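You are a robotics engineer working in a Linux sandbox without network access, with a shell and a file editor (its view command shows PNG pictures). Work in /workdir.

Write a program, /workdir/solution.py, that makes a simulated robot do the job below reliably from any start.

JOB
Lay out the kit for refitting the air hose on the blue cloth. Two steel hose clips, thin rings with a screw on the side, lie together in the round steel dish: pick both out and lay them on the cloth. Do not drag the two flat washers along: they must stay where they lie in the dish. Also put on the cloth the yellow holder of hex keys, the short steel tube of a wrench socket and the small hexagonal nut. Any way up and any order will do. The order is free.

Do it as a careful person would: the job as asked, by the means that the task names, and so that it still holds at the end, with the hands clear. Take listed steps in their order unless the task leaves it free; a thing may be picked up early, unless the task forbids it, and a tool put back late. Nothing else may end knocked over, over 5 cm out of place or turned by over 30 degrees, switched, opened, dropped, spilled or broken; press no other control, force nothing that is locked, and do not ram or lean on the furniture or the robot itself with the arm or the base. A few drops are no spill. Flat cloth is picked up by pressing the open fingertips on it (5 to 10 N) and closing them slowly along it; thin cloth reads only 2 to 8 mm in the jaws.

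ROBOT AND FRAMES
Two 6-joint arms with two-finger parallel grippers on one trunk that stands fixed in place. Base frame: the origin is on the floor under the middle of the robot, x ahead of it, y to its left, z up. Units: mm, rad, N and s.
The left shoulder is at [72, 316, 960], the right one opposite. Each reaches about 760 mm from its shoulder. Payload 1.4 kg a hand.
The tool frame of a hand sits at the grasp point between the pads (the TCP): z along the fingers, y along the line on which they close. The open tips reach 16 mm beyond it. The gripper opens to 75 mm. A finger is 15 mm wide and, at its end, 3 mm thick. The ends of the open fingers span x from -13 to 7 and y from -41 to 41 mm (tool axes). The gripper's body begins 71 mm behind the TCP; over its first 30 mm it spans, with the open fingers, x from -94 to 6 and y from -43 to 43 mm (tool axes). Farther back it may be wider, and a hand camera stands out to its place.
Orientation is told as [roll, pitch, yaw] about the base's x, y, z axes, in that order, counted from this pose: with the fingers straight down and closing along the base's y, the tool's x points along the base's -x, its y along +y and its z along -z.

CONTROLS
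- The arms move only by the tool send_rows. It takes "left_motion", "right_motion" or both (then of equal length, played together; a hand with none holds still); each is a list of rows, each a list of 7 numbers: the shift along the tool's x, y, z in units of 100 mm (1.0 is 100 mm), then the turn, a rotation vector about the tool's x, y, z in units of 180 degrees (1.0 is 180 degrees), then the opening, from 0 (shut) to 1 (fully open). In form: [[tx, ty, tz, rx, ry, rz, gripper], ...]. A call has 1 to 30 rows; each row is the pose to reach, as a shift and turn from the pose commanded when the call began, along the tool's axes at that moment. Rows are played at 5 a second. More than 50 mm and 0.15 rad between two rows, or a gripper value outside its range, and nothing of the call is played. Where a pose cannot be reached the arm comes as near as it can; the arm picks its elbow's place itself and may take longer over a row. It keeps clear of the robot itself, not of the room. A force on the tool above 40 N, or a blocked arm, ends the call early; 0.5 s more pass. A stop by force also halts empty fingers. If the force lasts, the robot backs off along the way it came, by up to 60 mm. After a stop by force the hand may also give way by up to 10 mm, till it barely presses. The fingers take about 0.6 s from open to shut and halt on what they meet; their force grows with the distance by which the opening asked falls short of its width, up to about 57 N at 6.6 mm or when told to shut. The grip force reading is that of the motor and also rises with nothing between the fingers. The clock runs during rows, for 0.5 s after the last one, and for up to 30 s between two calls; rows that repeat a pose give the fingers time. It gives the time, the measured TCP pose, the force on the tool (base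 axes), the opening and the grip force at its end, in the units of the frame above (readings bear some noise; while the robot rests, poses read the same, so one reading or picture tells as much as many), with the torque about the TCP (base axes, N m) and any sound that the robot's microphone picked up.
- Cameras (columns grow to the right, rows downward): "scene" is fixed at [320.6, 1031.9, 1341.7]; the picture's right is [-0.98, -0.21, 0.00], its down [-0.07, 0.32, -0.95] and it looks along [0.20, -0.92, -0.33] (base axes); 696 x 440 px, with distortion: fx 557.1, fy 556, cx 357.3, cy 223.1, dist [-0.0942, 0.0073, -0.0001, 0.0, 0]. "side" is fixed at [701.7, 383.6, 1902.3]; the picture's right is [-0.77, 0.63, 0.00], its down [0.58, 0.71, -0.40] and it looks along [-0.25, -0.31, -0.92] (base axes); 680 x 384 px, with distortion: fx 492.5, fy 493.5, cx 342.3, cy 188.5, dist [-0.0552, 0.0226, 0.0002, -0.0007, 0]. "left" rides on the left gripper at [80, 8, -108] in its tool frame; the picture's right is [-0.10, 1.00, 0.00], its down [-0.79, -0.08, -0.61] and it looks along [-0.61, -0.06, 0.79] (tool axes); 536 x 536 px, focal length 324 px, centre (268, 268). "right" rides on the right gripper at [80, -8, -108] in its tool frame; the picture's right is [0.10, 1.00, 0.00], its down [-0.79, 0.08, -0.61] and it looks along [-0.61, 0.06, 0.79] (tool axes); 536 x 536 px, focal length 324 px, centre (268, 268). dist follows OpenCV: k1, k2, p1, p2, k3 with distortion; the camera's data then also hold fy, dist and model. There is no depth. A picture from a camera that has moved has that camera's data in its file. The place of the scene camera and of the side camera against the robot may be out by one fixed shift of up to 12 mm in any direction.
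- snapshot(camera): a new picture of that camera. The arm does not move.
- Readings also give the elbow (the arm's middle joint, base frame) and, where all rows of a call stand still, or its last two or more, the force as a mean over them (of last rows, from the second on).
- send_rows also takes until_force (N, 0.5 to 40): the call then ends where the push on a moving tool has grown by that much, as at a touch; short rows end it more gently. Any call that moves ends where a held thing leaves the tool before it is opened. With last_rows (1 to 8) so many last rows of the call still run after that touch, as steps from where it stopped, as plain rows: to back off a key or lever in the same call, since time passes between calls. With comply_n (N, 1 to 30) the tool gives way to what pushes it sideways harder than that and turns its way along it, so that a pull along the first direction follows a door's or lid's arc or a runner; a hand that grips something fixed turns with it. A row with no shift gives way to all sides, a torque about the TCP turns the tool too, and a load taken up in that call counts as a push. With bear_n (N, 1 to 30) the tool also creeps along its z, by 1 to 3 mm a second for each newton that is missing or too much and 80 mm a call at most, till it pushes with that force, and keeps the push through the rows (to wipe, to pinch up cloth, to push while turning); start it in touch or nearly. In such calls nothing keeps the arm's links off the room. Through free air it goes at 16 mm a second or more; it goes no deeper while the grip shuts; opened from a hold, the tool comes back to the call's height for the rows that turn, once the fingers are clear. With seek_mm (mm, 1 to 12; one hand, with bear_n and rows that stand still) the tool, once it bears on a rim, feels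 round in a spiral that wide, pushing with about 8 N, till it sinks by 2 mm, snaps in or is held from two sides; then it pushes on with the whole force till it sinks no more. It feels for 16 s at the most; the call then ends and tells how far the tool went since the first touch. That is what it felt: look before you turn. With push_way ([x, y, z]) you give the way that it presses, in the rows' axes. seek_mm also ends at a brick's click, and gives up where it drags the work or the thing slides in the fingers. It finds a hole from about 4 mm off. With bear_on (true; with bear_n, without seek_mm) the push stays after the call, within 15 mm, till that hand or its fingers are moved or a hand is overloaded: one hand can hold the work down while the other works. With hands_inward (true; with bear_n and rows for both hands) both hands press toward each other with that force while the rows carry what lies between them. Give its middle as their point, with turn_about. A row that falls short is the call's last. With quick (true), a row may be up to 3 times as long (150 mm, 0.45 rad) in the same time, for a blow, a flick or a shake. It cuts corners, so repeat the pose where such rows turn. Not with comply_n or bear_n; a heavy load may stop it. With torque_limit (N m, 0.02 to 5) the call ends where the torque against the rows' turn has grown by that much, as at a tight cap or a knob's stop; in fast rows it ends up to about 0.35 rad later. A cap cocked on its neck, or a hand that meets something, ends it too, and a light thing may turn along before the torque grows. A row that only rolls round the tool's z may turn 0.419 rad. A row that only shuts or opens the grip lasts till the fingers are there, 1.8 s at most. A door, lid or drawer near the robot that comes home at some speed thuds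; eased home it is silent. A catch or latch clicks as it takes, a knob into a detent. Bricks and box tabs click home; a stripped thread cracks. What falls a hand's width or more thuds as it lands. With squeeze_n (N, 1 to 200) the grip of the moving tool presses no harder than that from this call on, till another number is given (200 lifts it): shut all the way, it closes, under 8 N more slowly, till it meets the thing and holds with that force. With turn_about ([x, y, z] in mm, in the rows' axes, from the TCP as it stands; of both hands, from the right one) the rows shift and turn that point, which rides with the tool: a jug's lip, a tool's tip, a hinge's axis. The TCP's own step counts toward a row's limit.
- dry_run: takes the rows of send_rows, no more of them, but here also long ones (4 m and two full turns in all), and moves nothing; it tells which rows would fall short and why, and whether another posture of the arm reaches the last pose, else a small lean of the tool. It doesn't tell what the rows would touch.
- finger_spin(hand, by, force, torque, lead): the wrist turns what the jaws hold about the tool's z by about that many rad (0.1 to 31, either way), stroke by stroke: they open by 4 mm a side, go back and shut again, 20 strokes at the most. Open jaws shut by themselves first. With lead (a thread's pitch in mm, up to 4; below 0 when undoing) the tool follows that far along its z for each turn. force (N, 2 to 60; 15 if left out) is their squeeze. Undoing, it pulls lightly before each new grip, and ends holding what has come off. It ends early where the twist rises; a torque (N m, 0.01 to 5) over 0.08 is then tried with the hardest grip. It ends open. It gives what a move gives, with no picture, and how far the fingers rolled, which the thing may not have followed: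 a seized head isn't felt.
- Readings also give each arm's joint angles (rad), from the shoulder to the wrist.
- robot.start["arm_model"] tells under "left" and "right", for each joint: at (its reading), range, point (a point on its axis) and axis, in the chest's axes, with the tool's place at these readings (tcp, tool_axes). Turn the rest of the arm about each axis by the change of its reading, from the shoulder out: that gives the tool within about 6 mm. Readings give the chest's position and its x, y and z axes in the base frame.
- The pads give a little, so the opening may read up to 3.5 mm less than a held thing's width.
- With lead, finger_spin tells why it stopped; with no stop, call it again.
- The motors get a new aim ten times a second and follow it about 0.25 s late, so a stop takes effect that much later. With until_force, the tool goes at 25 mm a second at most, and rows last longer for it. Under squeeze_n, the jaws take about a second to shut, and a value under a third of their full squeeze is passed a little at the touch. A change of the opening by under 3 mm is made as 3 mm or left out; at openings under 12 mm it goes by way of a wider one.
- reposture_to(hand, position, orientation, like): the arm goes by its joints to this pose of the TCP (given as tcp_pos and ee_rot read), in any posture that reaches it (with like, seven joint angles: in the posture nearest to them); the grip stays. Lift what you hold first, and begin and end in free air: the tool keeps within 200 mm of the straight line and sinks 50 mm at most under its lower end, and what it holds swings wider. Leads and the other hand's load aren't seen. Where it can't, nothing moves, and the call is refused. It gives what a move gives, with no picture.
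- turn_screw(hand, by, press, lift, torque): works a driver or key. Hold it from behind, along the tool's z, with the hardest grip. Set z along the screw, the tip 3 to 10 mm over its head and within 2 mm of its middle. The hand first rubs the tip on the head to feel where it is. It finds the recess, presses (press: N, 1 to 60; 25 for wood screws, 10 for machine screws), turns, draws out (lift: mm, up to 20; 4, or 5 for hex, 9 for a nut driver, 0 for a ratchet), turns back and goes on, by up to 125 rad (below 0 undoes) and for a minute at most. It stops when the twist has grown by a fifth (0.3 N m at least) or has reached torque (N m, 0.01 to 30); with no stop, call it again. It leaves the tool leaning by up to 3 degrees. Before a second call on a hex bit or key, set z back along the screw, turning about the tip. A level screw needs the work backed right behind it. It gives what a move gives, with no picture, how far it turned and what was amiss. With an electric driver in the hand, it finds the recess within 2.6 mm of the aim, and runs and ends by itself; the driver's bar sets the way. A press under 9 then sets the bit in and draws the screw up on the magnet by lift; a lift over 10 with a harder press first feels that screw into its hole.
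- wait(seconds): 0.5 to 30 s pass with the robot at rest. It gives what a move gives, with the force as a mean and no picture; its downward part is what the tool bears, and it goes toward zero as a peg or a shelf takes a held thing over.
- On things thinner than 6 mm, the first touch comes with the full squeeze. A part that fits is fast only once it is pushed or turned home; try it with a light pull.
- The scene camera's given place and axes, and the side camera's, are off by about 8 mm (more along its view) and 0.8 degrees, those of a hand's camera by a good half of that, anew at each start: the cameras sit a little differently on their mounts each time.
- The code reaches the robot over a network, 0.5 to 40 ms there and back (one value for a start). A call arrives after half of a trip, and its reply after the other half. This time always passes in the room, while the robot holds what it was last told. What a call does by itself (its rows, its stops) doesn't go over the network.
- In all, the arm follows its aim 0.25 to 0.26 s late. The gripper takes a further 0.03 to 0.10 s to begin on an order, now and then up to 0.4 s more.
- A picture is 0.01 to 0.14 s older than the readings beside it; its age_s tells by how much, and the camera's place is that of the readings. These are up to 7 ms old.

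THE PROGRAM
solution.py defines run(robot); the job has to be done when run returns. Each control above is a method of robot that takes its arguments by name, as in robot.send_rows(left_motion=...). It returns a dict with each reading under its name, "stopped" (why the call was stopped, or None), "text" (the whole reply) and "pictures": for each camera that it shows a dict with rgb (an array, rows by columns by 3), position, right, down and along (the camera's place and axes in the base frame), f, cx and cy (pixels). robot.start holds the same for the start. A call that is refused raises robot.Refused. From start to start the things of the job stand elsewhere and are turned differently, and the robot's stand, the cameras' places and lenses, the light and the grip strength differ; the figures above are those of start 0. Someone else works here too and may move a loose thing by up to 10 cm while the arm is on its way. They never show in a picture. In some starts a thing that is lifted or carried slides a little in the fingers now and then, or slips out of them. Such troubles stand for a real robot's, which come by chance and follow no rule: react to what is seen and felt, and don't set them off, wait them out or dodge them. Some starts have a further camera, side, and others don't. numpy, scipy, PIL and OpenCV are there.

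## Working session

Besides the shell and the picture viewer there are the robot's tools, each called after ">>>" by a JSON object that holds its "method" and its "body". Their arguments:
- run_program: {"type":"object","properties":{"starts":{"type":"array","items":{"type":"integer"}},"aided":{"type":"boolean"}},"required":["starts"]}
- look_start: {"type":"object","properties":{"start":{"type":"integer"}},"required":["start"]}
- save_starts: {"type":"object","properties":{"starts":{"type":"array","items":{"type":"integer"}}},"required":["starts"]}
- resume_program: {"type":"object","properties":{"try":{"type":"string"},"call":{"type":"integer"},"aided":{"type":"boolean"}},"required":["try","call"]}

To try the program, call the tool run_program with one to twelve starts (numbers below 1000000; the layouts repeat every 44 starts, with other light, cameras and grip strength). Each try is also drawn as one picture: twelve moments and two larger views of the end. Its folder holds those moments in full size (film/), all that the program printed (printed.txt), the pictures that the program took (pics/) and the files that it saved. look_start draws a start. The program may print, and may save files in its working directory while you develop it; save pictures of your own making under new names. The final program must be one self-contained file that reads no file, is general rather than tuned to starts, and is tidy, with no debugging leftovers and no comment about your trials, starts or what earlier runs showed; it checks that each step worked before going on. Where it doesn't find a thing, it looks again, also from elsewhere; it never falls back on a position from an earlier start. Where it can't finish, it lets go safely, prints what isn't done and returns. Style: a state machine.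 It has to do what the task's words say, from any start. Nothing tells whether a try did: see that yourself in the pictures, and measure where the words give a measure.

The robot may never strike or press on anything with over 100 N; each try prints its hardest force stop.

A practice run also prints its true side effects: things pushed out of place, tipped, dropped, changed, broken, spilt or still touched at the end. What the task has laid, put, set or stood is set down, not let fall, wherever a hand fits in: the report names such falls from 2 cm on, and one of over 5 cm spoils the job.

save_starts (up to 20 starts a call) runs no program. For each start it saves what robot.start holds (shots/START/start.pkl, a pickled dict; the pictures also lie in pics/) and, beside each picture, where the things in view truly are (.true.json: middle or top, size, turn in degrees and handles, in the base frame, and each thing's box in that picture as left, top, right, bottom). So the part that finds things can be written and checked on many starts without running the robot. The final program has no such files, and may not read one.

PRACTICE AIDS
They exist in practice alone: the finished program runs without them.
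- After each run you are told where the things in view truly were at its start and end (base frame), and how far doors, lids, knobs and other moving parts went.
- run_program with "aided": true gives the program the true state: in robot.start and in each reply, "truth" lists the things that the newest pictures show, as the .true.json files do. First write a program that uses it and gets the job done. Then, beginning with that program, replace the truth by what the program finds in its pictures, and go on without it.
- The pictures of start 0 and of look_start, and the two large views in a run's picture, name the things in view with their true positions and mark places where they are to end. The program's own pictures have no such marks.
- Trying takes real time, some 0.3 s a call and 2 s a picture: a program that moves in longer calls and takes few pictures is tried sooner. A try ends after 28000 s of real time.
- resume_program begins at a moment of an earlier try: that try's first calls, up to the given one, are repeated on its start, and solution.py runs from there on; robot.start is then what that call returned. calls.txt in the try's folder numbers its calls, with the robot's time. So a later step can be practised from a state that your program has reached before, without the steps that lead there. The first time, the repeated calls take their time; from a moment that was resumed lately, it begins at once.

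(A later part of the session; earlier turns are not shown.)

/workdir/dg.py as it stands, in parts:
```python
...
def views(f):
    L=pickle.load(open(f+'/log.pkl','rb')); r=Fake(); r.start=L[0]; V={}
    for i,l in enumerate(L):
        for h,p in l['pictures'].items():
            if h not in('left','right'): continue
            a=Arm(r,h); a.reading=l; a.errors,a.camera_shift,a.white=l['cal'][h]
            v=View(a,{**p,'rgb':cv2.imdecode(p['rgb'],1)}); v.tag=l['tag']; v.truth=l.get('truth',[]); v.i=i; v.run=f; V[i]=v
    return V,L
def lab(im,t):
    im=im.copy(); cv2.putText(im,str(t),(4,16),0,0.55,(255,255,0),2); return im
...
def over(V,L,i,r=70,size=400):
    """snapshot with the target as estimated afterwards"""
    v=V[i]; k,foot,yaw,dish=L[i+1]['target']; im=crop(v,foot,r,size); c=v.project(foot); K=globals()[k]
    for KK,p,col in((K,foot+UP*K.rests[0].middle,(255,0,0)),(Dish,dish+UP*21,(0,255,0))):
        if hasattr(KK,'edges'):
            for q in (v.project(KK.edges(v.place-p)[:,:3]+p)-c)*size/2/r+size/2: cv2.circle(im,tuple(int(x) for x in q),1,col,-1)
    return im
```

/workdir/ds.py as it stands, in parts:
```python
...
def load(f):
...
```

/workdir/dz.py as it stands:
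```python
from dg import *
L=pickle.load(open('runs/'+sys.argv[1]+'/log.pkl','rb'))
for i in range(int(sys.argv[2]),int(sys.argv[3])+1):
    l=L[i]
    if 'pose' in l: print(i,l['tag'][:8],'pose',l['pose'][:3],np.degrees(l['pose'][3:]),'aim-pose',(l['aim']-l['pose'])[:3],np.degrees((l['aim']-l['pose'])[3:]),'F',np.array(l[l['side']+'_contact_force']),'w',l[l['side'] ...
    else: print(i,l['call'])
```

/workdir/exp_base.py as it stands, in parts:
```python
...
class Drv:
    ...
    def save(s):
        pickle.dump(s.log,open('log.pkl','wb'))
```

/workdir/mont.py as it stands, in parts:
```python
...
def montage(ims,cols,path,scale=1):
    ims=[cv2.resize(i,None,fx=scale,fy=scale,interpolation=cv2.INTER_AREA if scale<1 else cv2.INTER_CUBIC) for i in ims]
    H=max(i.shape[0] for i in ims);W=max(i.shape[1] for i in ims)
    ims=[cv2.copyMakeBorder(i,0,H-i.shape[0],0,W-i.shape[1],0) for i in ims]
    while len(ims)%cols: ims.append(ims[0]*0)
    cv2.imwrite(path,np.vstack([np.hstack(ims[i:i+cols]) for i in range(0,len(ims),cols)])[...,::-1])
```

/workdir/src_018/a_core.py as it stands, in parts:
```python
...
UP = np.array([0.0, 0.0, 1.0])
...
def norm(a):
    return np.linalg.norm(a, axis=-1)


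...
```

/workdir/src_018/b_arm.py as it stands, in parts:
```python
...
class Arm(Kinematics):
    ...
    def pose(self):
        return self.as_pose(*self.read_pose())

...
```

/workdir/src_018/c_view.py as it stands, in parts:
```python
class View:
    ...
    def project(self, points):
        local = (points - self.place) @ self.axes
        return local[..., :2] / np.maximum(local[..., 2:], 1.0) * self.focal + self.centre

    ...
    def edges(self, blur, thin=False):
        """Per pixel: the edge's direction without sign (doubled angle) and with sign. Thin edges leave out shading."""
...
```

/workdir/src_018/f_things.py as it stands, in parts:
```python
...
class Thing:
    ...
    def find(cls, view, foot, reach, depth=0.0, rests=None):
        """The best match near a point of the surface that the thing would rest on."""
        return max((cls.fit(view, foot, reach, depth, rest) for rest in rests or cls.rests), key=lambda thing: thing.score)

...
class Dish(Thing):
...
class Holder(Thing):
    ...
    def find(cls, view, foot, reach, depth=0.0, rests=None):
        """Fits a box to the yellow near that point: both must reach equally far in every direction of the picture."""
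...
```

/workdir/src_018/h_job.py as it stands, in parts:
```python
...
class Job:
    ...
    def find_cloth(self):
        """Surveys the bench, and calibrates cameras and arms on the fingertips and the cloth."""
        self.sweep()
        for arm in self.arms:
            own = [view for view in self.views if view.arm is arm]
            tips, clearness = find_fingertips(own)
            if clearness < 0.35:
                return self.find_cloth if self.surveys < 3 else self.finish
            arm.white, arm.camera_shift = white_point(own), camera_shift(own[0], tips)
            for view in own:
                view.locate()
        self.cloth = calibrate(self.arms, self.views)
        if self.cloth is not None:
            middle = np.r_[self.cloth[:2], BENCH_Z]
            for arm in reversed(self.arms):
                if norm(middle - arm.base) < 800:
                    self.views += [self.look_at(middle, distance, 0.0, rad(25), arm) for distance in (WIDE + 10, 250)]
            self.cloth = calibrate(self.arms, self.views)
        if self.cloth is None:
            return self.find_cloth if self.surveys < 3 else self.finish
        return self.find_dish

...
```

>>> {"method": "run_program", "body": {"starts": [18,20,23,27,35,36], "aided": true}}

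```text
start 18: the program ran to its end; ended at 359 s after 295 calls; force stops 0; side effects: none; picture: runs/019_start18/film.png
truly, at the start (base frame, mm): hose clip middle [550.0, -20.0, 900.0], turned -90.0 degrees; shop cloth middle [600.0, -200.0, 881.0], its own corners [[491.0, -112.0, 881.0], [513.0, -309.0, 881.0], [710.0, -289.0, 883.0], [689.0, -90.0, 881.0]], 100% lying open; hose clip middle [550.0, 22.0, 900.0], turned -90.0 degrees; nut middle [345.0, -70.0, 884.0], turned 45.0 degrees; socket middle [472.0, -155.0, 894.0], turned 50.0 degrees; hex key set middle [418.0, -407.0, 894.0], turned -36.0 degrees; washer middle [590.0, 0.0, 895.0], turned -90.0 degrees; washer middle [510.0, -10.0, 895.0], turned -90.0 degrees; steel parts dish middle [550.0, 0.0, 901.0], turned -90.0 degrees; data key middle [681.0, 300.0, 907.0], slid to -0.0 (shut 0.0, open 2.0); erase key middle [711.0, 283.0, 907.0], slid to -0.0 (shut 0.0, open 2.0); read key middle [711.0, 317.0, 907.0], slid to -0.0 (shut 0.0, open 2.0); fault code reader middle [723.0, 300.0, 891.0], turned -90.0 degrees
truly, at the end (base frame, mm): hose clip middle [554.0, -157.0, 887.0], turned -58.0 degrees; shop cloth middle [601.0, -200.0, 881.0], its own corners [[493.0, -111.0, 881.0], [512.0, -309.0, 881.0], [710.0, -289.0, 883.0], [690.0, -91.0, 881.0]], 100% lying open; hose clip middle [623.0, -157.0, 887.0], turned -94.0 degrees; nut middle [522.0, -132.0, 885.0], turned -40.0 degrees; socket middle [545.0, -205.0, 895.0], turned -21.0 degrees; hex key set middle [587.0, -252.0, 895.0], turned 4.0 degrees; washer middle [590.0, 0.0, 895.0], turned -90.0 degrees; washer middle [510.0, -10.0, 895.0], turned -90.0 degrees; cross-head screwdriver middle [642.0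, -568.0, 893.0], turned -82.0 degrees
truly, parts that move: data key slides from 0 (shut) to 2 (open) mm: -0 at the start, -0 to -0 on the way, -0 at the end; erase key slides from 0 (shut) to 2 (open) mm: -0 at the start, -0 to -0 on the way, -0 at the end; read key slides from 0 (shut) to 2 (open) mm: -0 at the start, -0 to -0 on the way, -0 at the end

start 20: the program ran to its end; ended at 335 s after 282 calls; force stops 0; side effects: none; picture: runs/019_start20/film.png
truly, at the start (base frame, mm): hose clip middle [550.0, -20.0, 900.0], turned -90.0 degrees; shop cloth middle [600.0, -200.0, 881.0], its own corners [[491.0, -112.0, 881.0], [513.0, -309.0, 881.0], [710.0, -289.0, 883.0], [689.0, -90.0, 881.0]], 100% lying open; hose clip middle [550.0, 22.0, 900.0], turned -90.0 degrees; nut middle [396.0, -25.0, 884.0], turned 30.0 degrees; socket middle [431.0, -169.0, 894.0], turned 105.0 degrees; hex key set middle [456.0, -433.0, 894.0], turned 28.0 degrees; washer middle [590.0, 0.0, 895.0], turned -90.0 degrees; washer middle [510.0, -10.0, 895.0], turned -90.0 degrees; steel parts dish middle [550.0, 0.0, 901.0], turned -90.0 degrees; data key middle [681.0, 300.0, 907.0], slid to -0.0 (shut 0.0, open 2.0); erase key middle [711.0, 283.0, 907.0], slid to -0.0 (shut 0.0, open 2.0); read key middle [711.0, 317.0, 907.0], slid to -0.0 (shut 0.0, open 2.0); fault code reader middle [723.0, 300.0, 891.0], turned -90.0 degrees
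truly, at the end (base frame, mm): hose clip middle [564.0, -155.0, 887.0], turned -58.0 degrees; shop cloth middle [603.0, -200.0, 881.0], its own corners [[497.0, -111.0, 881.0], [513.0, -308.0, 881.0], [711.0, -288.0, 883.0], [693.0, -92.0, 881.0]], 100% lying open; hose clip middle [631.0, -146.0, 887.0], turned -78.0 degrees; nut middle [525.0, -132.0, 885.0], turned -24.0 degrees; socket middle [530.0, -209.0, 895.0], turned 51.0 degrees; hex key set middle [586.0, -249.0, 895.0], turned 5.0 degrees; washer middle [590.0, 0.0, 895.0], turned -90.0 degrees; washer middle [510.0, -10.0, 895.0], turned -90.0 degrees; cross-head screwdriver middle [642.0, -568.0, 893.0], turned -82.0 degrees
truly, parts that move: data key slides from 0 (shut) to 2 (open) mm: -0 at the start, -0 to -0 on the way, -0 at the end; erase key slides from 0 (shut) to 2 (open) mm: -0 at the start, -0 to -0 on the way, -0 at the end; read key slides from 0 (shut) to 2 (open) mm: -0 at the start, -0 to -0 on the way, -0 at the end

start 23: the program ran to its end; ended at 340 s after 283 calls; force stops 0; side effects: none; picture: runs/019_start23/film.png
truly, at the start (base frame, mm): hose clip middle [550.0, -20.0, 900.0], turned -90.0 degrees; shop cloth middle [600.0, -200.0, 881.0], its own corners [[491.0, -112.0, 881.0], [513.0, -309.0, 881.0], [710.0, -289.0, 883.0], [689.0, -90.0, 881.0]], 100% lying open; hose clip middle [550.0, 22.0, 900.0], turned -90.0 degrees; nut middle [478.0, -134.0, 884.0], turned 58.0 degrees; socket middle [363.0, -169.0, 894.0], turned 0.0 degrees; hex key set middle [514.0, -368.0, 894.0], turned 159.0 degrees; washer middle [590.0, 0.0, 895.0], turned -90.0 degrees; washer middle [510.0, -10.0, 895.0], turned -90.0 degrees; steel parts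 dish middle [550.0, 0.0, 901.0], turned -90.0 degrees; data key middle [681.0, 300.0, 907.0], slid to -0.0 (shut 0.0, open 2.0); erase key middle [711.0, 283.0, 907.0], slid to -0.0 (shut 0.0, open 2.0); read key middle [711.0, 317.0, 907.0], slid to -0.0 (shut 0.0, open 2.0); fault code reader middle [723.0, 300.0, 891.0], turned -90.0 degrees
truly, at the end (base frame, mm): hose clip middle [555.0, -157.0, 887.0], turned -69.0 degrees; shop cloth middle [602.0, -201.0, 881.0], its own corners [[494.0, -113.0, 881.0], [512.0, -309.0, 881.0], [710.0, -289.0, 883.0], [691.0, -92.0, 881.0]], 100% lying open; hose clip middle [625.0, -174.0, 887.0], turned -110.0 degrees; nut middle [522.0, -133.0, 885.0], turned 22.0 degrees; socket middle [535.0, -206.0, 895.0], turned -69.0 degrees; hex key set middle [587.0, -252.0, 895.0], turned -176.0 degrees; washer middle [590.0, 0.0, 895.0], turned -90.0 degrees; washer middle [510.0, -10.0, 895.0], turned -90.0 degrees; cross-head screwdriver middle [642.0, -568.0, 893.0], turned -82.0 degrees
truly, parts that move: data key slides from 0 (shut) to 2 (open) mm: -0 at the start, -0 to -0 on the way, -0 at the end; erase key slides from 0 (shut) to 2 (open) mm: -0 at the start, -0 to -0 on the way, -0 at the end; read key slides from 0 (shut) to 2 (open) mm: -0 at the start, -0 to -0 on the way, -0 at the end

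start 27: the program ran to its end; ended at 367 s after 311 calls; force stops 0; side effects: none; picture: runs/019_start27/film.png
truly, at the start (base frame, mm): hose clip middle [550.0, -20.0, 900.0], turned -90.0 degrees; shop cloth middle [600.0, -200.0, 881.0], its own corners [[491.0, -112.0, 881.0], [513.0, -309.0, 881.0], [710.0, -289.0, 883.0], [689.0, -90.0, 881.0]], 100% lying open; hose clip middle [550.0, 22.0, 900.0], turned -90.0 degrees; nut middle [412.0, 93.0, 884.0], turned 58.0 degrees; socket middle [386.0, -83.0, 894.0], turned -57.0 degrees; hex key set middle [461.0, -471.0, 894.0], turned -91.0 degrees; washer middle [590.0, 0.0, 895.0], turned -90.0 degrees; washer middle [510.0, -10.0, 895.0], turned -90.0 degrees; steel parts dish middle [550.0, 0.0, 901.0], turned -90.0 degrees
truly, at the end (base frame, mm): hose clip middle [550.0, -157.0, 887.0], turned -57.0 degrees; shop cloth middle [603.0, -200.0, 881.0], its own corners [[495.0, -113.0, 881.0], [516.0, -309.0, 881.0], [713.0, -288.0, 883.0], [692.0, -90.0, 881.0]], 100% lying open; hose clip middle [619.0, -149.0, 887.0], turned -95.0 degrees; nut middle [589.0, -194.0, 885.0], turned -18.0 degrees; socket middle [538.0, -209.0, 895.0], turned -134.0 degrees; hex key set middle [583.0, -251.0, 895.0], turned 4.0 degrees; washer middle [590.0, 0.0, 895.0], turned -90.0 degrees; washer middle [510.0, -10.0, 895.0], turned -90.0 degrees; cross-head screwdriver middle [642.0, -568.0, 893.0], turned -82.0 degrees
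truly, parts that move: data key slides from 0 (shut) to 2 (open) mm: -0 at the start, -0 to -0 on the way, -0 at the end; erase key slides from 0 (shut) to 2 (open) mm: -0 at the start, -0 to -0 on the way, -0 at the end; read key slides from 0 (shut) to 2 (open) mm: -0 at the start, -0 to -0 on the way, -0 at the end

start 35: the program ran to its end; ended at 420 s after 341 calls; force stops 0; side effects: none; picture: runs/019_start35/film.png
truly, at the start (base frame, mm): hose clip middle [550.0, -20.0, 900.0], turned -90.0 degrees; shop cloth middle [600.0, -200.0, 881.0], its own corners [[491.0, -112.0, 881.0], [513.0, -309.0, 881.0], [710.0, -289.0, 883.0], [689.0, -90.0, 881.0]], 100% lying open; hose clip middle [550.0, 22.0, 900.0], turned -90.0 degrees; nut middle [477.0, 122.0, 884.0], turned 76.0 degrees; socket middle [423.0, -145.0, 894.0], turned 108.0 degrees; hex key set middle [580.0, -356.0, 894.0], turned 147.0 degrees; washer middle [590.0, 0.0, 895.0], turned -90.0 degrees; washer middle [510.0, -10.0, 895.0], turned -90.0 degrees; steel parts dish middle [550.0, 0.0, 901.0], turned -90.0 degrees; data key middle [681.0, 300.0, 907.0], slid to -0.0 (shut 0.0, open 2.0); read key middle [711.0, 317.0, 907.0], slid to -0.0 (shut 0.0, open 2.0); erase key middle [711.0, 283.0, 907.0], slid to -0.0 (shut 0.0, open 2.0); fault code reader middle [723.0, 300.0, 891.0], turned -90.0 degrees
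truly, at the end (base frame, mm): hose clip middle [552.0, -156.0, 887.0], turned -68.0 degrees; shop cloth middle [601.0, -200.0, 881.0], its own corners [[492.0, -111.0, 881.0], [512.0, -309.0, 881.0], [710.0, -289.0, 883.0], [690.0, -91.0, 881.0]], 100% lying open; hose clip middle [621.0, -147.0, 887.0], turned -81.0 degrees; nut middle [584.0, -194.0, 885.0], turned 103.0 degrees; socket middle [532.0, -207.0, 895.0], turned 38.0 degrees; hex key set middle [585.0, -253.0, 895.0], turned -175.0 degrees; washer middle [590.0, 0.0, 895.0], turned -90.0 degrees; washer middle [510.0, -10.0, 895.0], turned -90.0 degrees; cross-head screwdriver middle [642.0, -568.0, 893.0], turned -82.0 degrees
truly, parts that move: data key slides from 0 (shut) to 2 (open) mm: -0 at the start, -0 to -0 on the way, -0 at the end; read key slides from 0 (shut) to 2 (open) mm: -0 at the start, -0 to -0 on the way, -0 at the end; erase key slides from 0 (shut) to 2 (open) mm: -0 at the start, -0 to -0 on the way, -0 at the end

start 36: the program ran to its end; ended at 394 s after 315 calls; force stops 0; side effects: none; picture: runs/019_start36/film.png
truly, at the start (base frame, mm): hose clip middle [550.0, -20.0, 900.0], turned -90.0 degrees; shop cloth middle [600.0, -200.0, 881.0], its own corners [[491.0, -112.0, 881.0], [513.0, -309.0, 881.0], [710.0, -289.0, 883.0], [689.0, -90.0, 881.0]], 100% lying open; hose clip middle [550.0, 22.0, 900.0], turned -90.0 degrees; nut middle [445.0, -18.0, 884.0], turned 45.0 degrees; socket middle [351.0, -185.0, 894.0], turned 175.0 degrees; hex key set middle [509.0, -411.0, 894.0], turned -28.0 degrees; washer middle [590.0, 0.0, 895.0], turned -90.0 degrees; washer middle [510.0, -10.0, 895.0], turned -90.0 degrees; steel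 parts dish middle [550.0, 0.0, 901.0], turned -90.0 degrees; data key middle [681.0, 300.0, 907.0], slid to -0.0 (shut 0.0, open 2.0); erase key middle [711.0, 283.0, 907.0], slid to -0.0 (shut 0.0, open 2.0); read key middle [711.0, 317.0, 907.0], slid to -0.0 (shut 0.0, open 2.0); fault code reader middle [723.0, 300.0, 891.0], turned -90.0 degrees
truly, at the end (base frame, mm): hose clip middle [638.0, -188.0, 887.0], turned -71.0 degrees; shop cloth middle [600.0, -200.0, 881.0], its own corners [[492.0, -111.0, 881.0], [512.0, -308.0, 881.0], [710.0, -289.0, 883.0], [689.0, -90.0, 881.0]], 100% lying open; hose clip middle [569.0, -150.0, 887.0], turned -78.0 degrees; nut middle [521.0, -135.0, 885.0], turned 66.0 degrees; socket middle [530.0, -199.0, 895.0], turned -131.0 degrees; hex key set middle [582.0, -249.0, 895.0], turned 2.0 degrees; washer middle [590.0, 0.0, 895.0], turned -90.0 degrees; washer middle [510.0, -10.0, 895.0], turned -90.0 degrees; cross-head screwdriver middle [642.0, -568.0, 893.0], turned -82.0 degrees
truly, parts that move: data key slides from 0 (shut) to 2 (open) mm: -0 at the start, -0 to -0 on the way, -0 at the end; erase key slides from 0 (shut) to 2 (open) mm: -0 at the start, -0 to -0 on the way, -0 at the end; read key slides from 0 (shut) to 2 (open) mm: -0 at the start, -0 to -0 on the way, -0 at the end
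```

```bash
cd /workdir; python3 tr.py '019_*' | cut -c1-400; cat runs/019_*/printed.txt
```

```text
019_start18 FIND_CLOTH[4] c(604,-205) FIND_DISH[38] 
  Holder/r[51] p2.3 d f1 w35.6 f1 c(603,-205) 
  Clip/r[95] p7.9 d f2 w0.6 f1 c(604,-207) 
  Clip/r[135] p7.2 d f15 RETREAT[148] LEAN.59t0[156] 
  Clip/r[156] LEAN.62t0[162] p7.4 d f-0 w2.2 f-1 c(605,-207) 
  Socket/r[202] p4.8 d f1 w18.3 f1 c(605,-207) 
  Nut/r[245] p5.9 d f-2 w15.2 f1 c(605,-207) 
  fin[291] t=346.8
019_start20 FIND_CLOTH[4] c(596,-203) FIND_DISH[38] 
  Holder/r[51] p2.3 d f2 w35.6 f0 c(598,-203) 
  Clip/r[97] p7.0 d f1 w0.7 f3 c(598,-206) 
  Clip/r[136] p7.1 d f-1 w3.3 f1 c(602,-206) 
  Socket/r[181] p4.0 d f-1 w18.3 f-1 c(602,-206) 
  Nut/r[228] p4.0 d f-4 w15.2 f0 c(602,-206) 
  fin[274] t=316.4
019_start23 FIND_CLOTH[4] c(606,-205) FIND_DISH[38] 
  Holder/r[51] p1.8 d f-0 w35.8 f0 c(607,-204) 
  Clip/r[99] p8.5 d f-0 w3.1 f-1 c(607,-204) 
  Clip/r[143] p7.8 d f-1 w2.8 f0 c(610,-206) 
  Socket/r[188] p5.1 d f4 w17.9 f-1 c(610,-207) 
  Nut/r[232] p6.4 d f-3 w15.1 f-1 c(610,-207) 
  fin[279] t=326.9
019_start27 FIND_CLOTH[4] c(612,-206) FIND_DISH[38] 
  Holder/r[53] p3.2 d f2 w35.6 f1 c(614,-205) 
  Clip/r[100] p9.4 d f-1 w0.7 f-1 c(615,-206) 
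  Clip/r[146] p8.8 d f-1 w0.8 f1 c(616,-206) 
  Socket/r[190] p5.8 tra-So.02[196] RETREAT[196] rec-So.03[200] 
  Socket/r[204] p5.3 d f-0 w18.3 f-0 c(615,-207) 
  Nut/r[253] p8.5 d f-3 w15.1 f-0 c(616,-207) 
  fin[307] t=355.0
019_start35 FIND_CLOTH[4] c(604,-208) FIND_DISH[38] 
  Holder/r[53] p1.3 d f1 w35.6 f0 c(604,-208) 
  Clip/r[96] p8.3 d f-2 w2.9 f-1 c(604,-208) 
  Clip/r[141] p7.1 d f-1 w3.2 f0 c(606,-209) 
  Socket/r[182] p3.8 d f3 w18.4 f-1 c(606,-210) 
  Nut/l[231] p10.3RELAY d f-3 w15.1 f-6 c(606,-210) 
  Nut/r[287] p6.1 d f-3 w15.1 f0 c(606,-210) 
  fin[337] t=407.2
019_start36 FIND_CLOTH[4] c(596,-205) FIND_DISH[38] 
  Holder/r[51] p1.6 d f1 w35.8 f4 c(596,-205) 
  Clip/r[95] p7.4 tra-Cl0.03[99] RETREAT[99] LEAN.58t0[107] LEAN.61t0[107] 
  Clip/r[107] LEAN.59t0[113] LEAN.62t0[113] p8.8 d f3 d f-0 w3.0 f-0 c(596,-208) 
  Clip/r[171] LEAN.58t0[177] p7.5 d f1 w2.5 f-0 c(597,-208) 
  Socket/r[216] p2.4 d f4 w18.2 f-1 c(596,-205) 
  Nut/r[260] p4.5 d f-2 w15.2 f-0 c(597,-207) 
  fin[307] t=374.9
```

View /workdir/runs/019_start35/film.png

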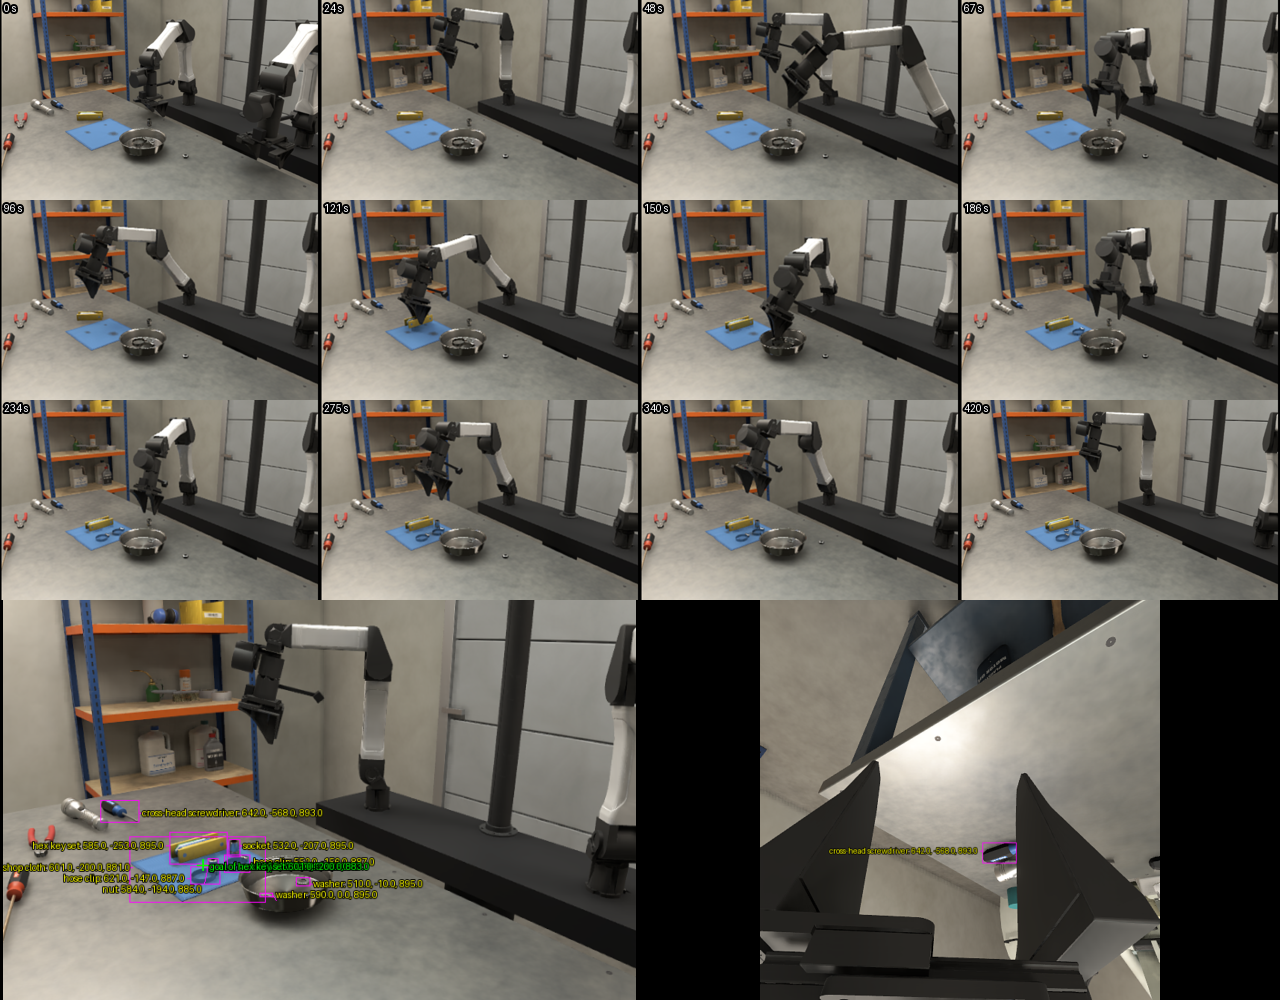

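```bash
cd /workdir && grep "^\[1[34][0-9]\]" runs/019_start18/trace.txt | cut -c1-170; python3 dz.py 019_start18 140 148; grep "^\[9[3-9]\]" runs/019_start36/trace.txt | cut -c1-170; python3 - <<'E'
from dg import *
ims=[]
for f,ids in (('019_start18',(137,139,141)),('019_start36',(97,99,107))):
    V,L=views('runs/'+f)
    for i in ids:
        if i in V: ims.append(over(V,L,i,80))
montage(ims,3,'mine/m.png',1)
E
```

```text
[131] == check_cloth Clip right t=168.4
[133]    recognise True Holder s0.55 [ 592.6 -259.   882. ] y182
[133]    cloth [ 603.6 -207.     0.1] [26, -148, -33, -152]
[133] == choose Clip right t=169.5
[133] == search Clip right t=169.5
[135]    recognise True Clip s0.64 [ 557.6 -159.1  882. ] y210
[135] == choose Clip right t=171.0
[135] == prepare Clip right t=171.0
[137]    sightings Washer s0.56 [511.4 -15.  898.3] y0; Washer s0.40 [590.7  -5.4 898.3] y0
[137]    dish True Dish s0.49 [551.5  -5.  884.3] y0
[137]    recognise True Clip s0.40 [555.2  16.1 898.3] y180
[137]    plan 7.2  out [-1.2  2.2  0. ] grip [  5.3 -15.8   0. ] [20. 38.  0.] spot [ 631.6 -184.3  882.    11.4   38.     0. ]
[137] == approach Clip right t=173.7
[139]    track True Clip s0.50 [555.8  17.2 898.1] y0 miss [ 35.2   1.9 -92.8]
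[139] == hover Clip right t=175.6
[141]    track True Clip s0.49 [557.5  14.2 897.2] y0 miss [  3.7  -5.9 -45.7]
[141] == descend Clip right t=177.7
[148]    feel True at [ 1.1  0.6 15. ]
[148]    after touch miss [ -1.3  -0.2 -15. ]
[148] == retreat Clip right t=183.1
140 hover pose [556.    2.2 945.4] [20.  37.6 -0.2] aim-pose [ 3.9 -0.5 -2.8] [-0.   0.4  0.2] F [-7.4 -3.8 -1.5] w 17.4 
141 snapshot
142 descend pose [562.    1.7 946.1] [19.8 38.5 -0.1] aim-pose [-0.2 -2.  -9.5] [ 0.2 -0.5  0.1] F [-0.6 -0.5  1.6] w 17.4 
143 descend pose [562.3   1.8 937.4] [19.8 38.3 -0.2] aim-pose [-0.5 -2.1 -6.8] [ 0.2 -0.3  0.2] F [-0.7  1.2  1.9] w 17.4 
144 descend pose [560.   -0.2 922.4] [19.8 37.3 -0.3] aim-pose [ 1.4 -2.1  2.3] [0.2 0.7 0.3] F [6.  6.4 1.9] w 17.4 
145 descend pose [559.5  -2.9 910.8] [19.6 36.8 -0.3] aim-pose [ 2.8 -0.5  7.9] [0.4 1.3 0.4] F [7.5 4.6 1.2] w 17.4 
146 descend pose [560.4  -2.6 910.7] [19.6 36.9 -0.4] aim-pose [ 3.1 -0.2  4.3] [0.4 1.1 0.4] F [1.2 1.9 0.2] w 17.4 
147 descend pose [563.1  -1.3 911.7] [19.6 37.6 -0.2] aim-pose [ 0.4 -1.5 -0.4] [0.4 0.4 0.2] F [7.5 5.4 3.2] w 17.4 
148 descend pose [562.6  -1.4 914.7] [19.7 37.5 -0.1] aim-pose [ 0.9 -1.4  3. ] [0.3 0.5 0.2] F [-4.8 -2.1 -2.1] w 17.4 
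[93]    cloth [ 596.1 -204.6    0.1] [-105, -146, -154, -111]
[93] == choose Holder right t=128.4
[93] == search Holder right t=128.4
[95]    recognise True Holder s0.57 [ 579.  -257.7  882. ] y1
[95] == choose Holder right t=129.8
[95] == prepare Clip right t=129.8
[97]    sightings Washer s0.49 [504.1 -14.3 898.9] y0; Washer s0.34 [583.7  -4.1 898.9] y0; Washer s0.23 [565.5  34.2 898.9] y0
[97]    dish True Dish s0.45 [545.   -2.8 884.9] y0
[97]    recognise True Clip s0.47 [546.9 -24.1 898.9] y180
[97]    plan 7.4  out [ 1.3 -2.2  0. ] grip [ -5.3 -20.1   0. ] [340.  35.   0.] spot [ 553.5 -178.4  882.    13.8   35.     0. ]
[97] == approach Clip right t=133.1
[99]    track False Clip s-0.03 [574.8 -20.1 882.8] y0 miss [ 31.7   1.6 -94.2]
[99] == retreat Clip right t=136.1
```

View /workdir/mine/m.png

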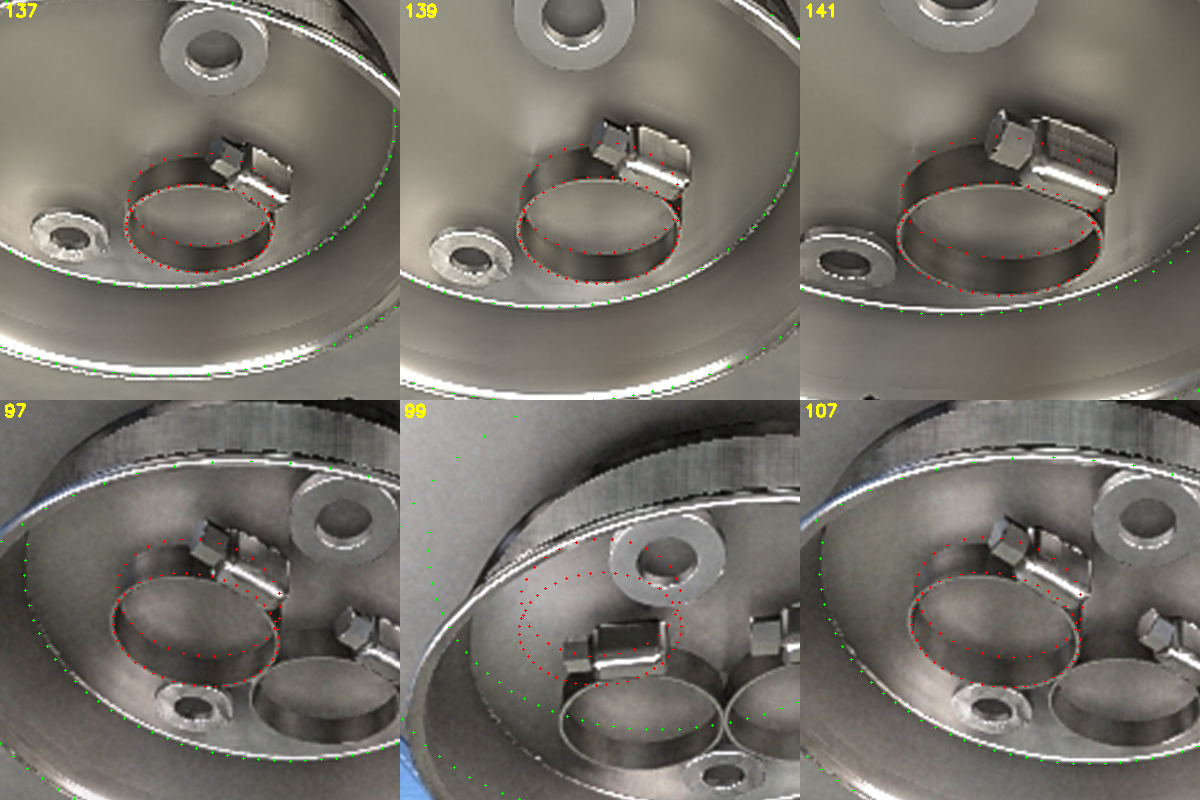

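```bash
cd /workdir && grep "^\[1[01][0-9]\]\|^\[1[23][0-9]\]" runs/019_start36/trace.txt | grep -v "==\|sight" | cut -c1-170; python3 dz.py 019_start36 96 100; python3 dz.py 019_start36 112 118; python3 - <<'E'
from dg import *
V,L=views('runs/019_start36')
for i in (97,99,103,105,107,115):
    v=V[i]; print(i,{k:x for k,x in L[i]['pictures']['right'].items() if k=='age_s'},[(t['name'][:5],t['centre']) for t in v.truth if 'dish' in t['name']])
    for r,d in((14,16),(30,16),(30,0)):
        x=Dish.find(v,np.array([545.,-2.8,884.9]),r,d); print('   ',r,d,x.score.round(2),x.foot)
print(L[99]['cal']['right'][0][:3],np.degrees(L[99]['cal']['right'][0][3:]),L[99]['cal']['right'][1])
E
```

```text
[103]    dish True Dish s0.52 [543.9  -3.1 883.8] y0
[105]    dish True Dish s0.40 [546.9  -2.6 884.4] y0
[107]    dish True Dish s0.49 [545.2  -3.  884.8] y0
[107]    leaning s0.58 [550.4 -23.3 902.1] tilt 0 y 0
[107]    leaning s0.61 [550.8  18.6 903.2] tilt 0 y 0
[109]    dish True Dish s0.47 [544.4  -3.1 883.5] y0
[111]    dish True Dish s0.41 [546.6  -3.6 884.6] y0
[113]    dish True Dish s0.50 [545.   -2.5 884.8] y0
[113]    leaning s0.59 [550.2 -22.8 902.6] tilt 0 y 0
[113]    leaning s0.62 [550.6  19.1 903.2] tilt 0 y 0
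[113]    plan 8.8  out [0.  2.5 0. ] grip [-6.5 20.4  0. ] [20. 38.  0.] spot [ 559.9 -137.6  882.    18.    38.     0. ]
[115]    track True Clip s0.60 [550.6  19.8 897. ] y0 miss [ 34.    1.4 -93.5]
[117]    track True Clip s0.55 [554.5  17.6 895. ] y0 miss [  6.6  -4.5 -46.4]
[119]    track True Clip s0.47 [555.7  18.2 893.9] y0 miss [ -1.   -0.  -49.5]
[130]    feel True at [1.  0.8 3.3]
[131]    after touch miss [ -5.4   0.5 -42.1]
[133]    track True Clip s0.53 [552.8  20.6 897.2] y0 miss [  1.3   2.6 -36.7]
96 prepare pose [511.5 -26.1 983.2] [31.1 34.6  0.2] aim-pose [ 1.   2.9 -4.6] [ 0.3 -0.6 -0.2] F [-8.2 -5.2 -3.3] w 74.6 
97 snapshot
98 approach pose [509.4 -34.3 995.5] [-19.8  35.4   0.7] aim-pose [-1.   0.5 -4.1] [-0.2  0.  -0.7] F [-8.1 -7.3 -4.9] w 17.3 
99 snapshot
100 retreat pose [ 495.9  -42.6 1025.1] [-19.7  37.6   0.2] aim-pose [-0.2  0.3  6.5] [-0.1  1.   0.5] F [6.9 5.8 3.6] w 17.3 
112 prepare pose [513.6 -25.3 983. ] [31.6 34.8 -0.2] aim-pose [ 0.2  1.6 -5.2] [-0.3 -0.8  0.2] F [-5.3 -3.2 -2.5] w 74.8 
113 snapshot
114 approach pose [511.3  26.8 993. ] [20.5 38.4  0.2] aim-pose [-0.3  0.7 -4.9] [-0.5 -0.4 -0.2] F [1.5 0.4 2.3] w 17.4 
115 snapshot
116 hover pose [538.9  39.6 943.8] [20.  38.  -0.1] aim-pose [ 3.7  0.7 -2.8] [-0.   0.   0.1] F [-6.7 -4.1 -2.4] w 17.4 
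117 snapshot
118 hover pose [548.8  38.6 945.9] [19.9 38.8  0.2] aim-pose [ 0.4 -0.6 -5.4] [ 0.1 -0.8 -0.2] F [-9.  -5.1 -2.8] w 17.4 
97 {'age_s': 0.026} [('steel', [550.0, 0.0, 901.0])]
    14 16 0.44 [545.   -2.8 884.9]
    30 16 0.44 [545.   -2.8 884.9]
    30 0 0.44 [545.   -2.8 884.9]
99 {'age_s': 0.039} [('steel', [550.0, 0.0, 901.0])]
    14 16 0.17 [573.6  -0.3 868.6]
    30 16 0.44 [558.2   5.6 906.9]
    30 0 0.23 [595.9  15.5 884.9]
103 {'age_s': 0.042} [('steel', [550.0, 0.0, 901.0])]
    14 16 0.52 [544.1  -3.1 883.7]
    30 16 0.52 [543.9  -3.1 883.8]
    30 0 0.45 [542.9  -2.9 884.9]
105 {'age_s': 0.044} [('steel', [550.0, 0.0, 901.0])]
    14 16 0.37 [546.7  -3.7 884.5]
    30 16 0.37 [546.8  -3.9 884.7]
    30 0 0.37 [546.8  -4.  884.9]
107 {'age_s': 0.044} [('steel', [550.0, 0.0, 901.0])]
    14 16 0.49 [545.2  -3.  884.6]
    30 16 0.49 [545.3  -3.1 884.6]
    30 0 0.49 [545.1  -3.1 884.9]
115 {'age_s': 0.055} [('steel', [550.0, 0.0, 901.0])]
    14 16 0.59 [545.   -2.1 884.6]
    30 16 0.59 [545.   -2.  884.6]
    30 0 0.59 [544.8  -2.  884.9]
[4.3 0.2 3.5] [ 0.1  1.1 -0.9  3.9  2.6  1. ] [ 3.5  3.7 -0.3]
```

```bash
cd /workdir && python3 - <<'E'
from dg import *
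V,L=views('runs/019_start36'); ims=[]
for i in (99,103,115):
    v=V[i]; im=v.rgb.copy(); p=np.array([545.,-2.8,884.9+21])
    for q in v.project(Dish.edges(v.place-p)[:,:3]+p): cv2.circle(im,tuple(int(x) for x in q),1,(0,255,0),-1)
    ims.append(lab(im,i)); print(i,v.mount_place,v.place,L[i-1]['right_joint angles'],L[i-1]['t'],L[i]['t'],L[i]['text'][:200].replace('\n',' '))
    print([ (t['name'],t['box']) for t in v.truth if 'dish' in t['name'] and 'box' in t])
montage(ims,3,'mine/m.png',1)
E
```

```text
99 [  74.6   -7.8 -124. ] [ 380.2    7.1 1051.6] [0.639, 0.855, 0.0, 0.504, 1.326, 2.023, 0.871] 136.1 136.1 taken
[]
103 [  74.2   -7.5 -124. ] [ 357.2   40.6 1010.5] [0.766, 0.7, 0.0, 0.927, 0.967, 2.161, 0.846] 141.6 141.6 taken
[]
115 [  74.2   -7.2 -124. ] [ 383.2  -24.9 1042.2] [0.672, 0.698, 0.0, 0.852, 0.873, 1.717, 0.234] 174.8 174.8 taken
[]
```

View /workdir/mine/m.png

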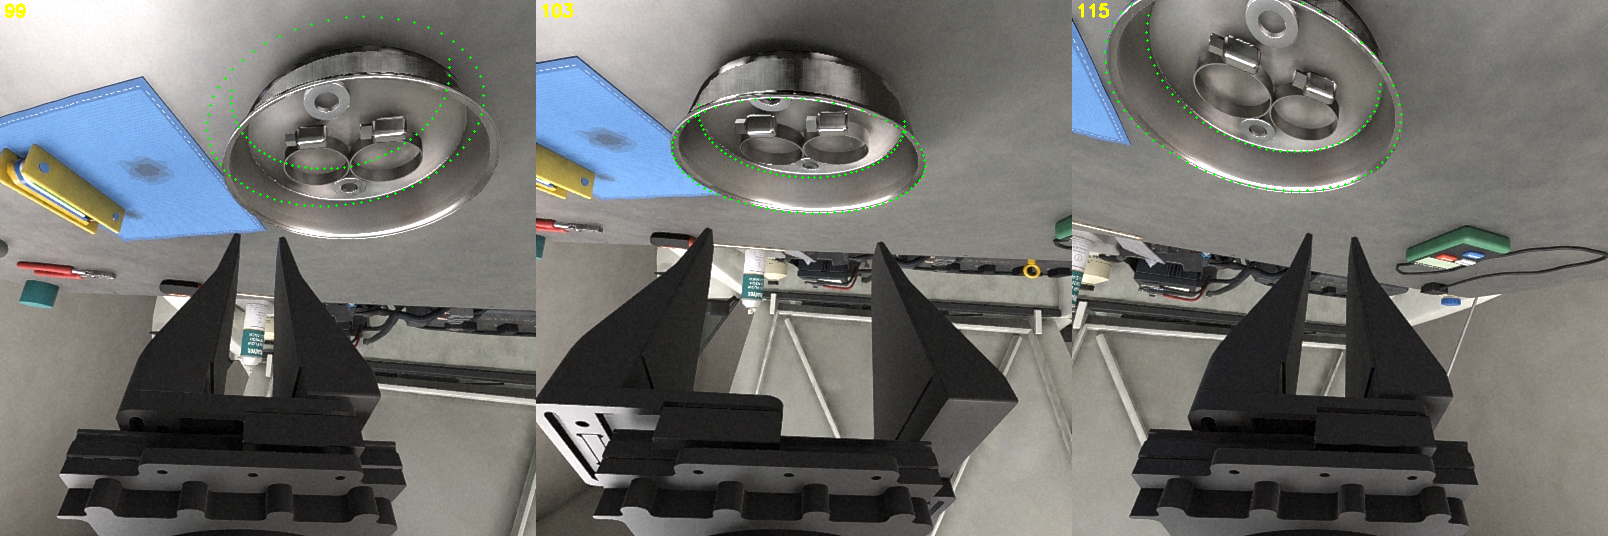

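```bash
cd /workdir && python3 - <<'E'
from dg import *
L=pickle.load(open('runs/019_start36/log.pkl','rb')); m=L[0]['arm_model']['right']; print(m['range'],m['at'])
E
cat > t53.py <<'E'
from dg import *
R=[]
for f in sorted(sum([glob.glob('runs/'+a) for a in sys.argv[1:]],[])):
    if not os.path.exists(f+'/log.pkl'): continue
    V,L=views(f)
    for i,v in V.items():
        if v.tag not in('approach','hover','prepare','search','finish','find_dish'): continue
        T=[t for t in v.truth if 'dish' in t['name']]
        if not T: continue
        c=np.array(T[0]['centre'],float); p=v.project(c)
        if not(100<p[0]<436 and 40<p[1]<230 and norm(c-v.place)<330): continue
        x=Dish.find(v,c-UP*21,35,30)
        if x.score>0.36:
            a=L[i][v.arm.side+'_joint angles']; R.append([int(f[5:8])*100+int(f[14:]),i,v.arm.side=='left',*(x.place-c),a[1],a[3],a[4],a[5],np.degrees(v.arm.pose[4])])
    del V,L
R=np.array(R); np.save('mine/r53.npy',R)
for k in np.unique(R[:,0]*2+R[:,2]):
    s=R[:,0]*2+R[:,2]==k; R[s,3:6]-=np.median(R[s,3:6],axis=0)
np.set_printoptions(precision=2)
print(len(R)); print(R[np.argsort(-norm(R[:,3:6]))[:14]]); print(R[np.argsort(-R[:,8])[:14]])
E
python3 t53.py '019_*' '015_*' '014_*' '013_*'
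```

```text
[[-2.58309, 3.01942], [-1.53589, 2.05949], [0.0, 0.0], [0.03491, 3.05433], [-1.53589, 1.53589], [0.03491, 3.10669], [-2.05949, 2.05949]] [0.18815, 0.12706, 0.0, 2.06403, 0.93497, 1.58319, 0.18553]
339
[[1936.     99.      0.     12.97    8.71   22.29    0.85    0.5     1.33    2.02   35.4 ]
 [1920.    142.      0.      5.23   -4.01   -3.16    0.79    0.88    0.79    1.87   38.31]
 [1923.    279.      0.      2.72    3.73   -5.62    0.62    0.98    1.14    1.55   23.28]
 [1312.     46.      1.      3.56   -0.11   -6.18    0.58    1.      1.13    1.59   22.52]
 [1339.    363.      1.      5.88   -2.9    -2.7     0.56    0.99    0.98    1.56   35.38]
 [1936.    177.      0.      4.69    0.94   -4.23    0.6     1.03    0.84    1.52   34.45]
 [1324.     45.      0.      4.85    0.59   -4.      0.62    0.99    0.83    1.6    32.77]
 [1936.    133.      0.      4.83   -0.86   -3.74    0.87    0.78    0.79    1.71   37.67]
 [1312.    297.      1.      3.18    1.4    -4.84    0.59    1.02    1.12    1.59   21.72]
 [1927.    148.      0.      5.04    0.52   -3.14    0.64    1.      0.91    1.58   35.88]
 [1920.     47.      0.      4.52    0.32   -3.63    0.61    1.02    0.84    1.61   34.81]
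 [1437.    289.      1.      2.3    -0.8    -5.15    0.64    0.94    1.      1.59   30.54]
 [1936.    312.      1.      1.56   -1.12   -5.21    0.68    0.99    0.98    2.2    43.9 ]
 [1325.    104.      1.      3.23    3.65   -2.6     0.51    1.38    0.65    1.97   41.05]]
[[1936.     99.      0.     12.97    8.71   22.29    0.85    0.5     1.33    2.02   35.4 ]
 [1414.    144.      1.     -0.81    0.84    0.83    0.68    0.79    1.3     1.5    23.24]
 [1923.    103.      0.     -0.4    -0.01   -0.41    0.83    0.58    1.26    1.95   34.96]
 [1529.    194.      0.     -0.03    1.85   -0.41    0.59    0.92    1.26    2.11   37.9 ]
 [1421.    100.      0.     -0.32   -0.74   -0.58    0.74    0.74    1.21    1.8    32.31]
 [1529.    292.      0.      0.63   -1.94   -1.02    0.51    0.93    1.21    1.58   29.97]
 [1307.    113.      1.      3.13   -1.36   -2.09    0.5     0.94    1.21    1.33   31.85]
 [1506.    355.      1.      0.19   -0.61   -2.11    0.62    0.92    1.19    1.53   20.22]
 [1506.    215.      1.     -1.26    0.      0.73    0.63    0.93    1.19    1.54   19.77]
 [1326.    275.      1.      0.4     0.84   -3.24    0.64    0.92    1.19    1.59   19.93]
 [1307.    135.      1.     -0.63   -0.97    0.37    0.65    0.9     1.19    1.56   24.3 ]
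 [1506.    150.      1.     -1.28    0.61    0.      0.62    0.93    1.19    1.54   20.57]
 [1918.     99.      0.      0.27    0.17   -1.17    0.78    0.68    1.19    1.98   35.34]
 [1506.     48.      1.     -1.23   -1.36    0.38    0.62    0.93    1.19    1.54   20.63]]
```

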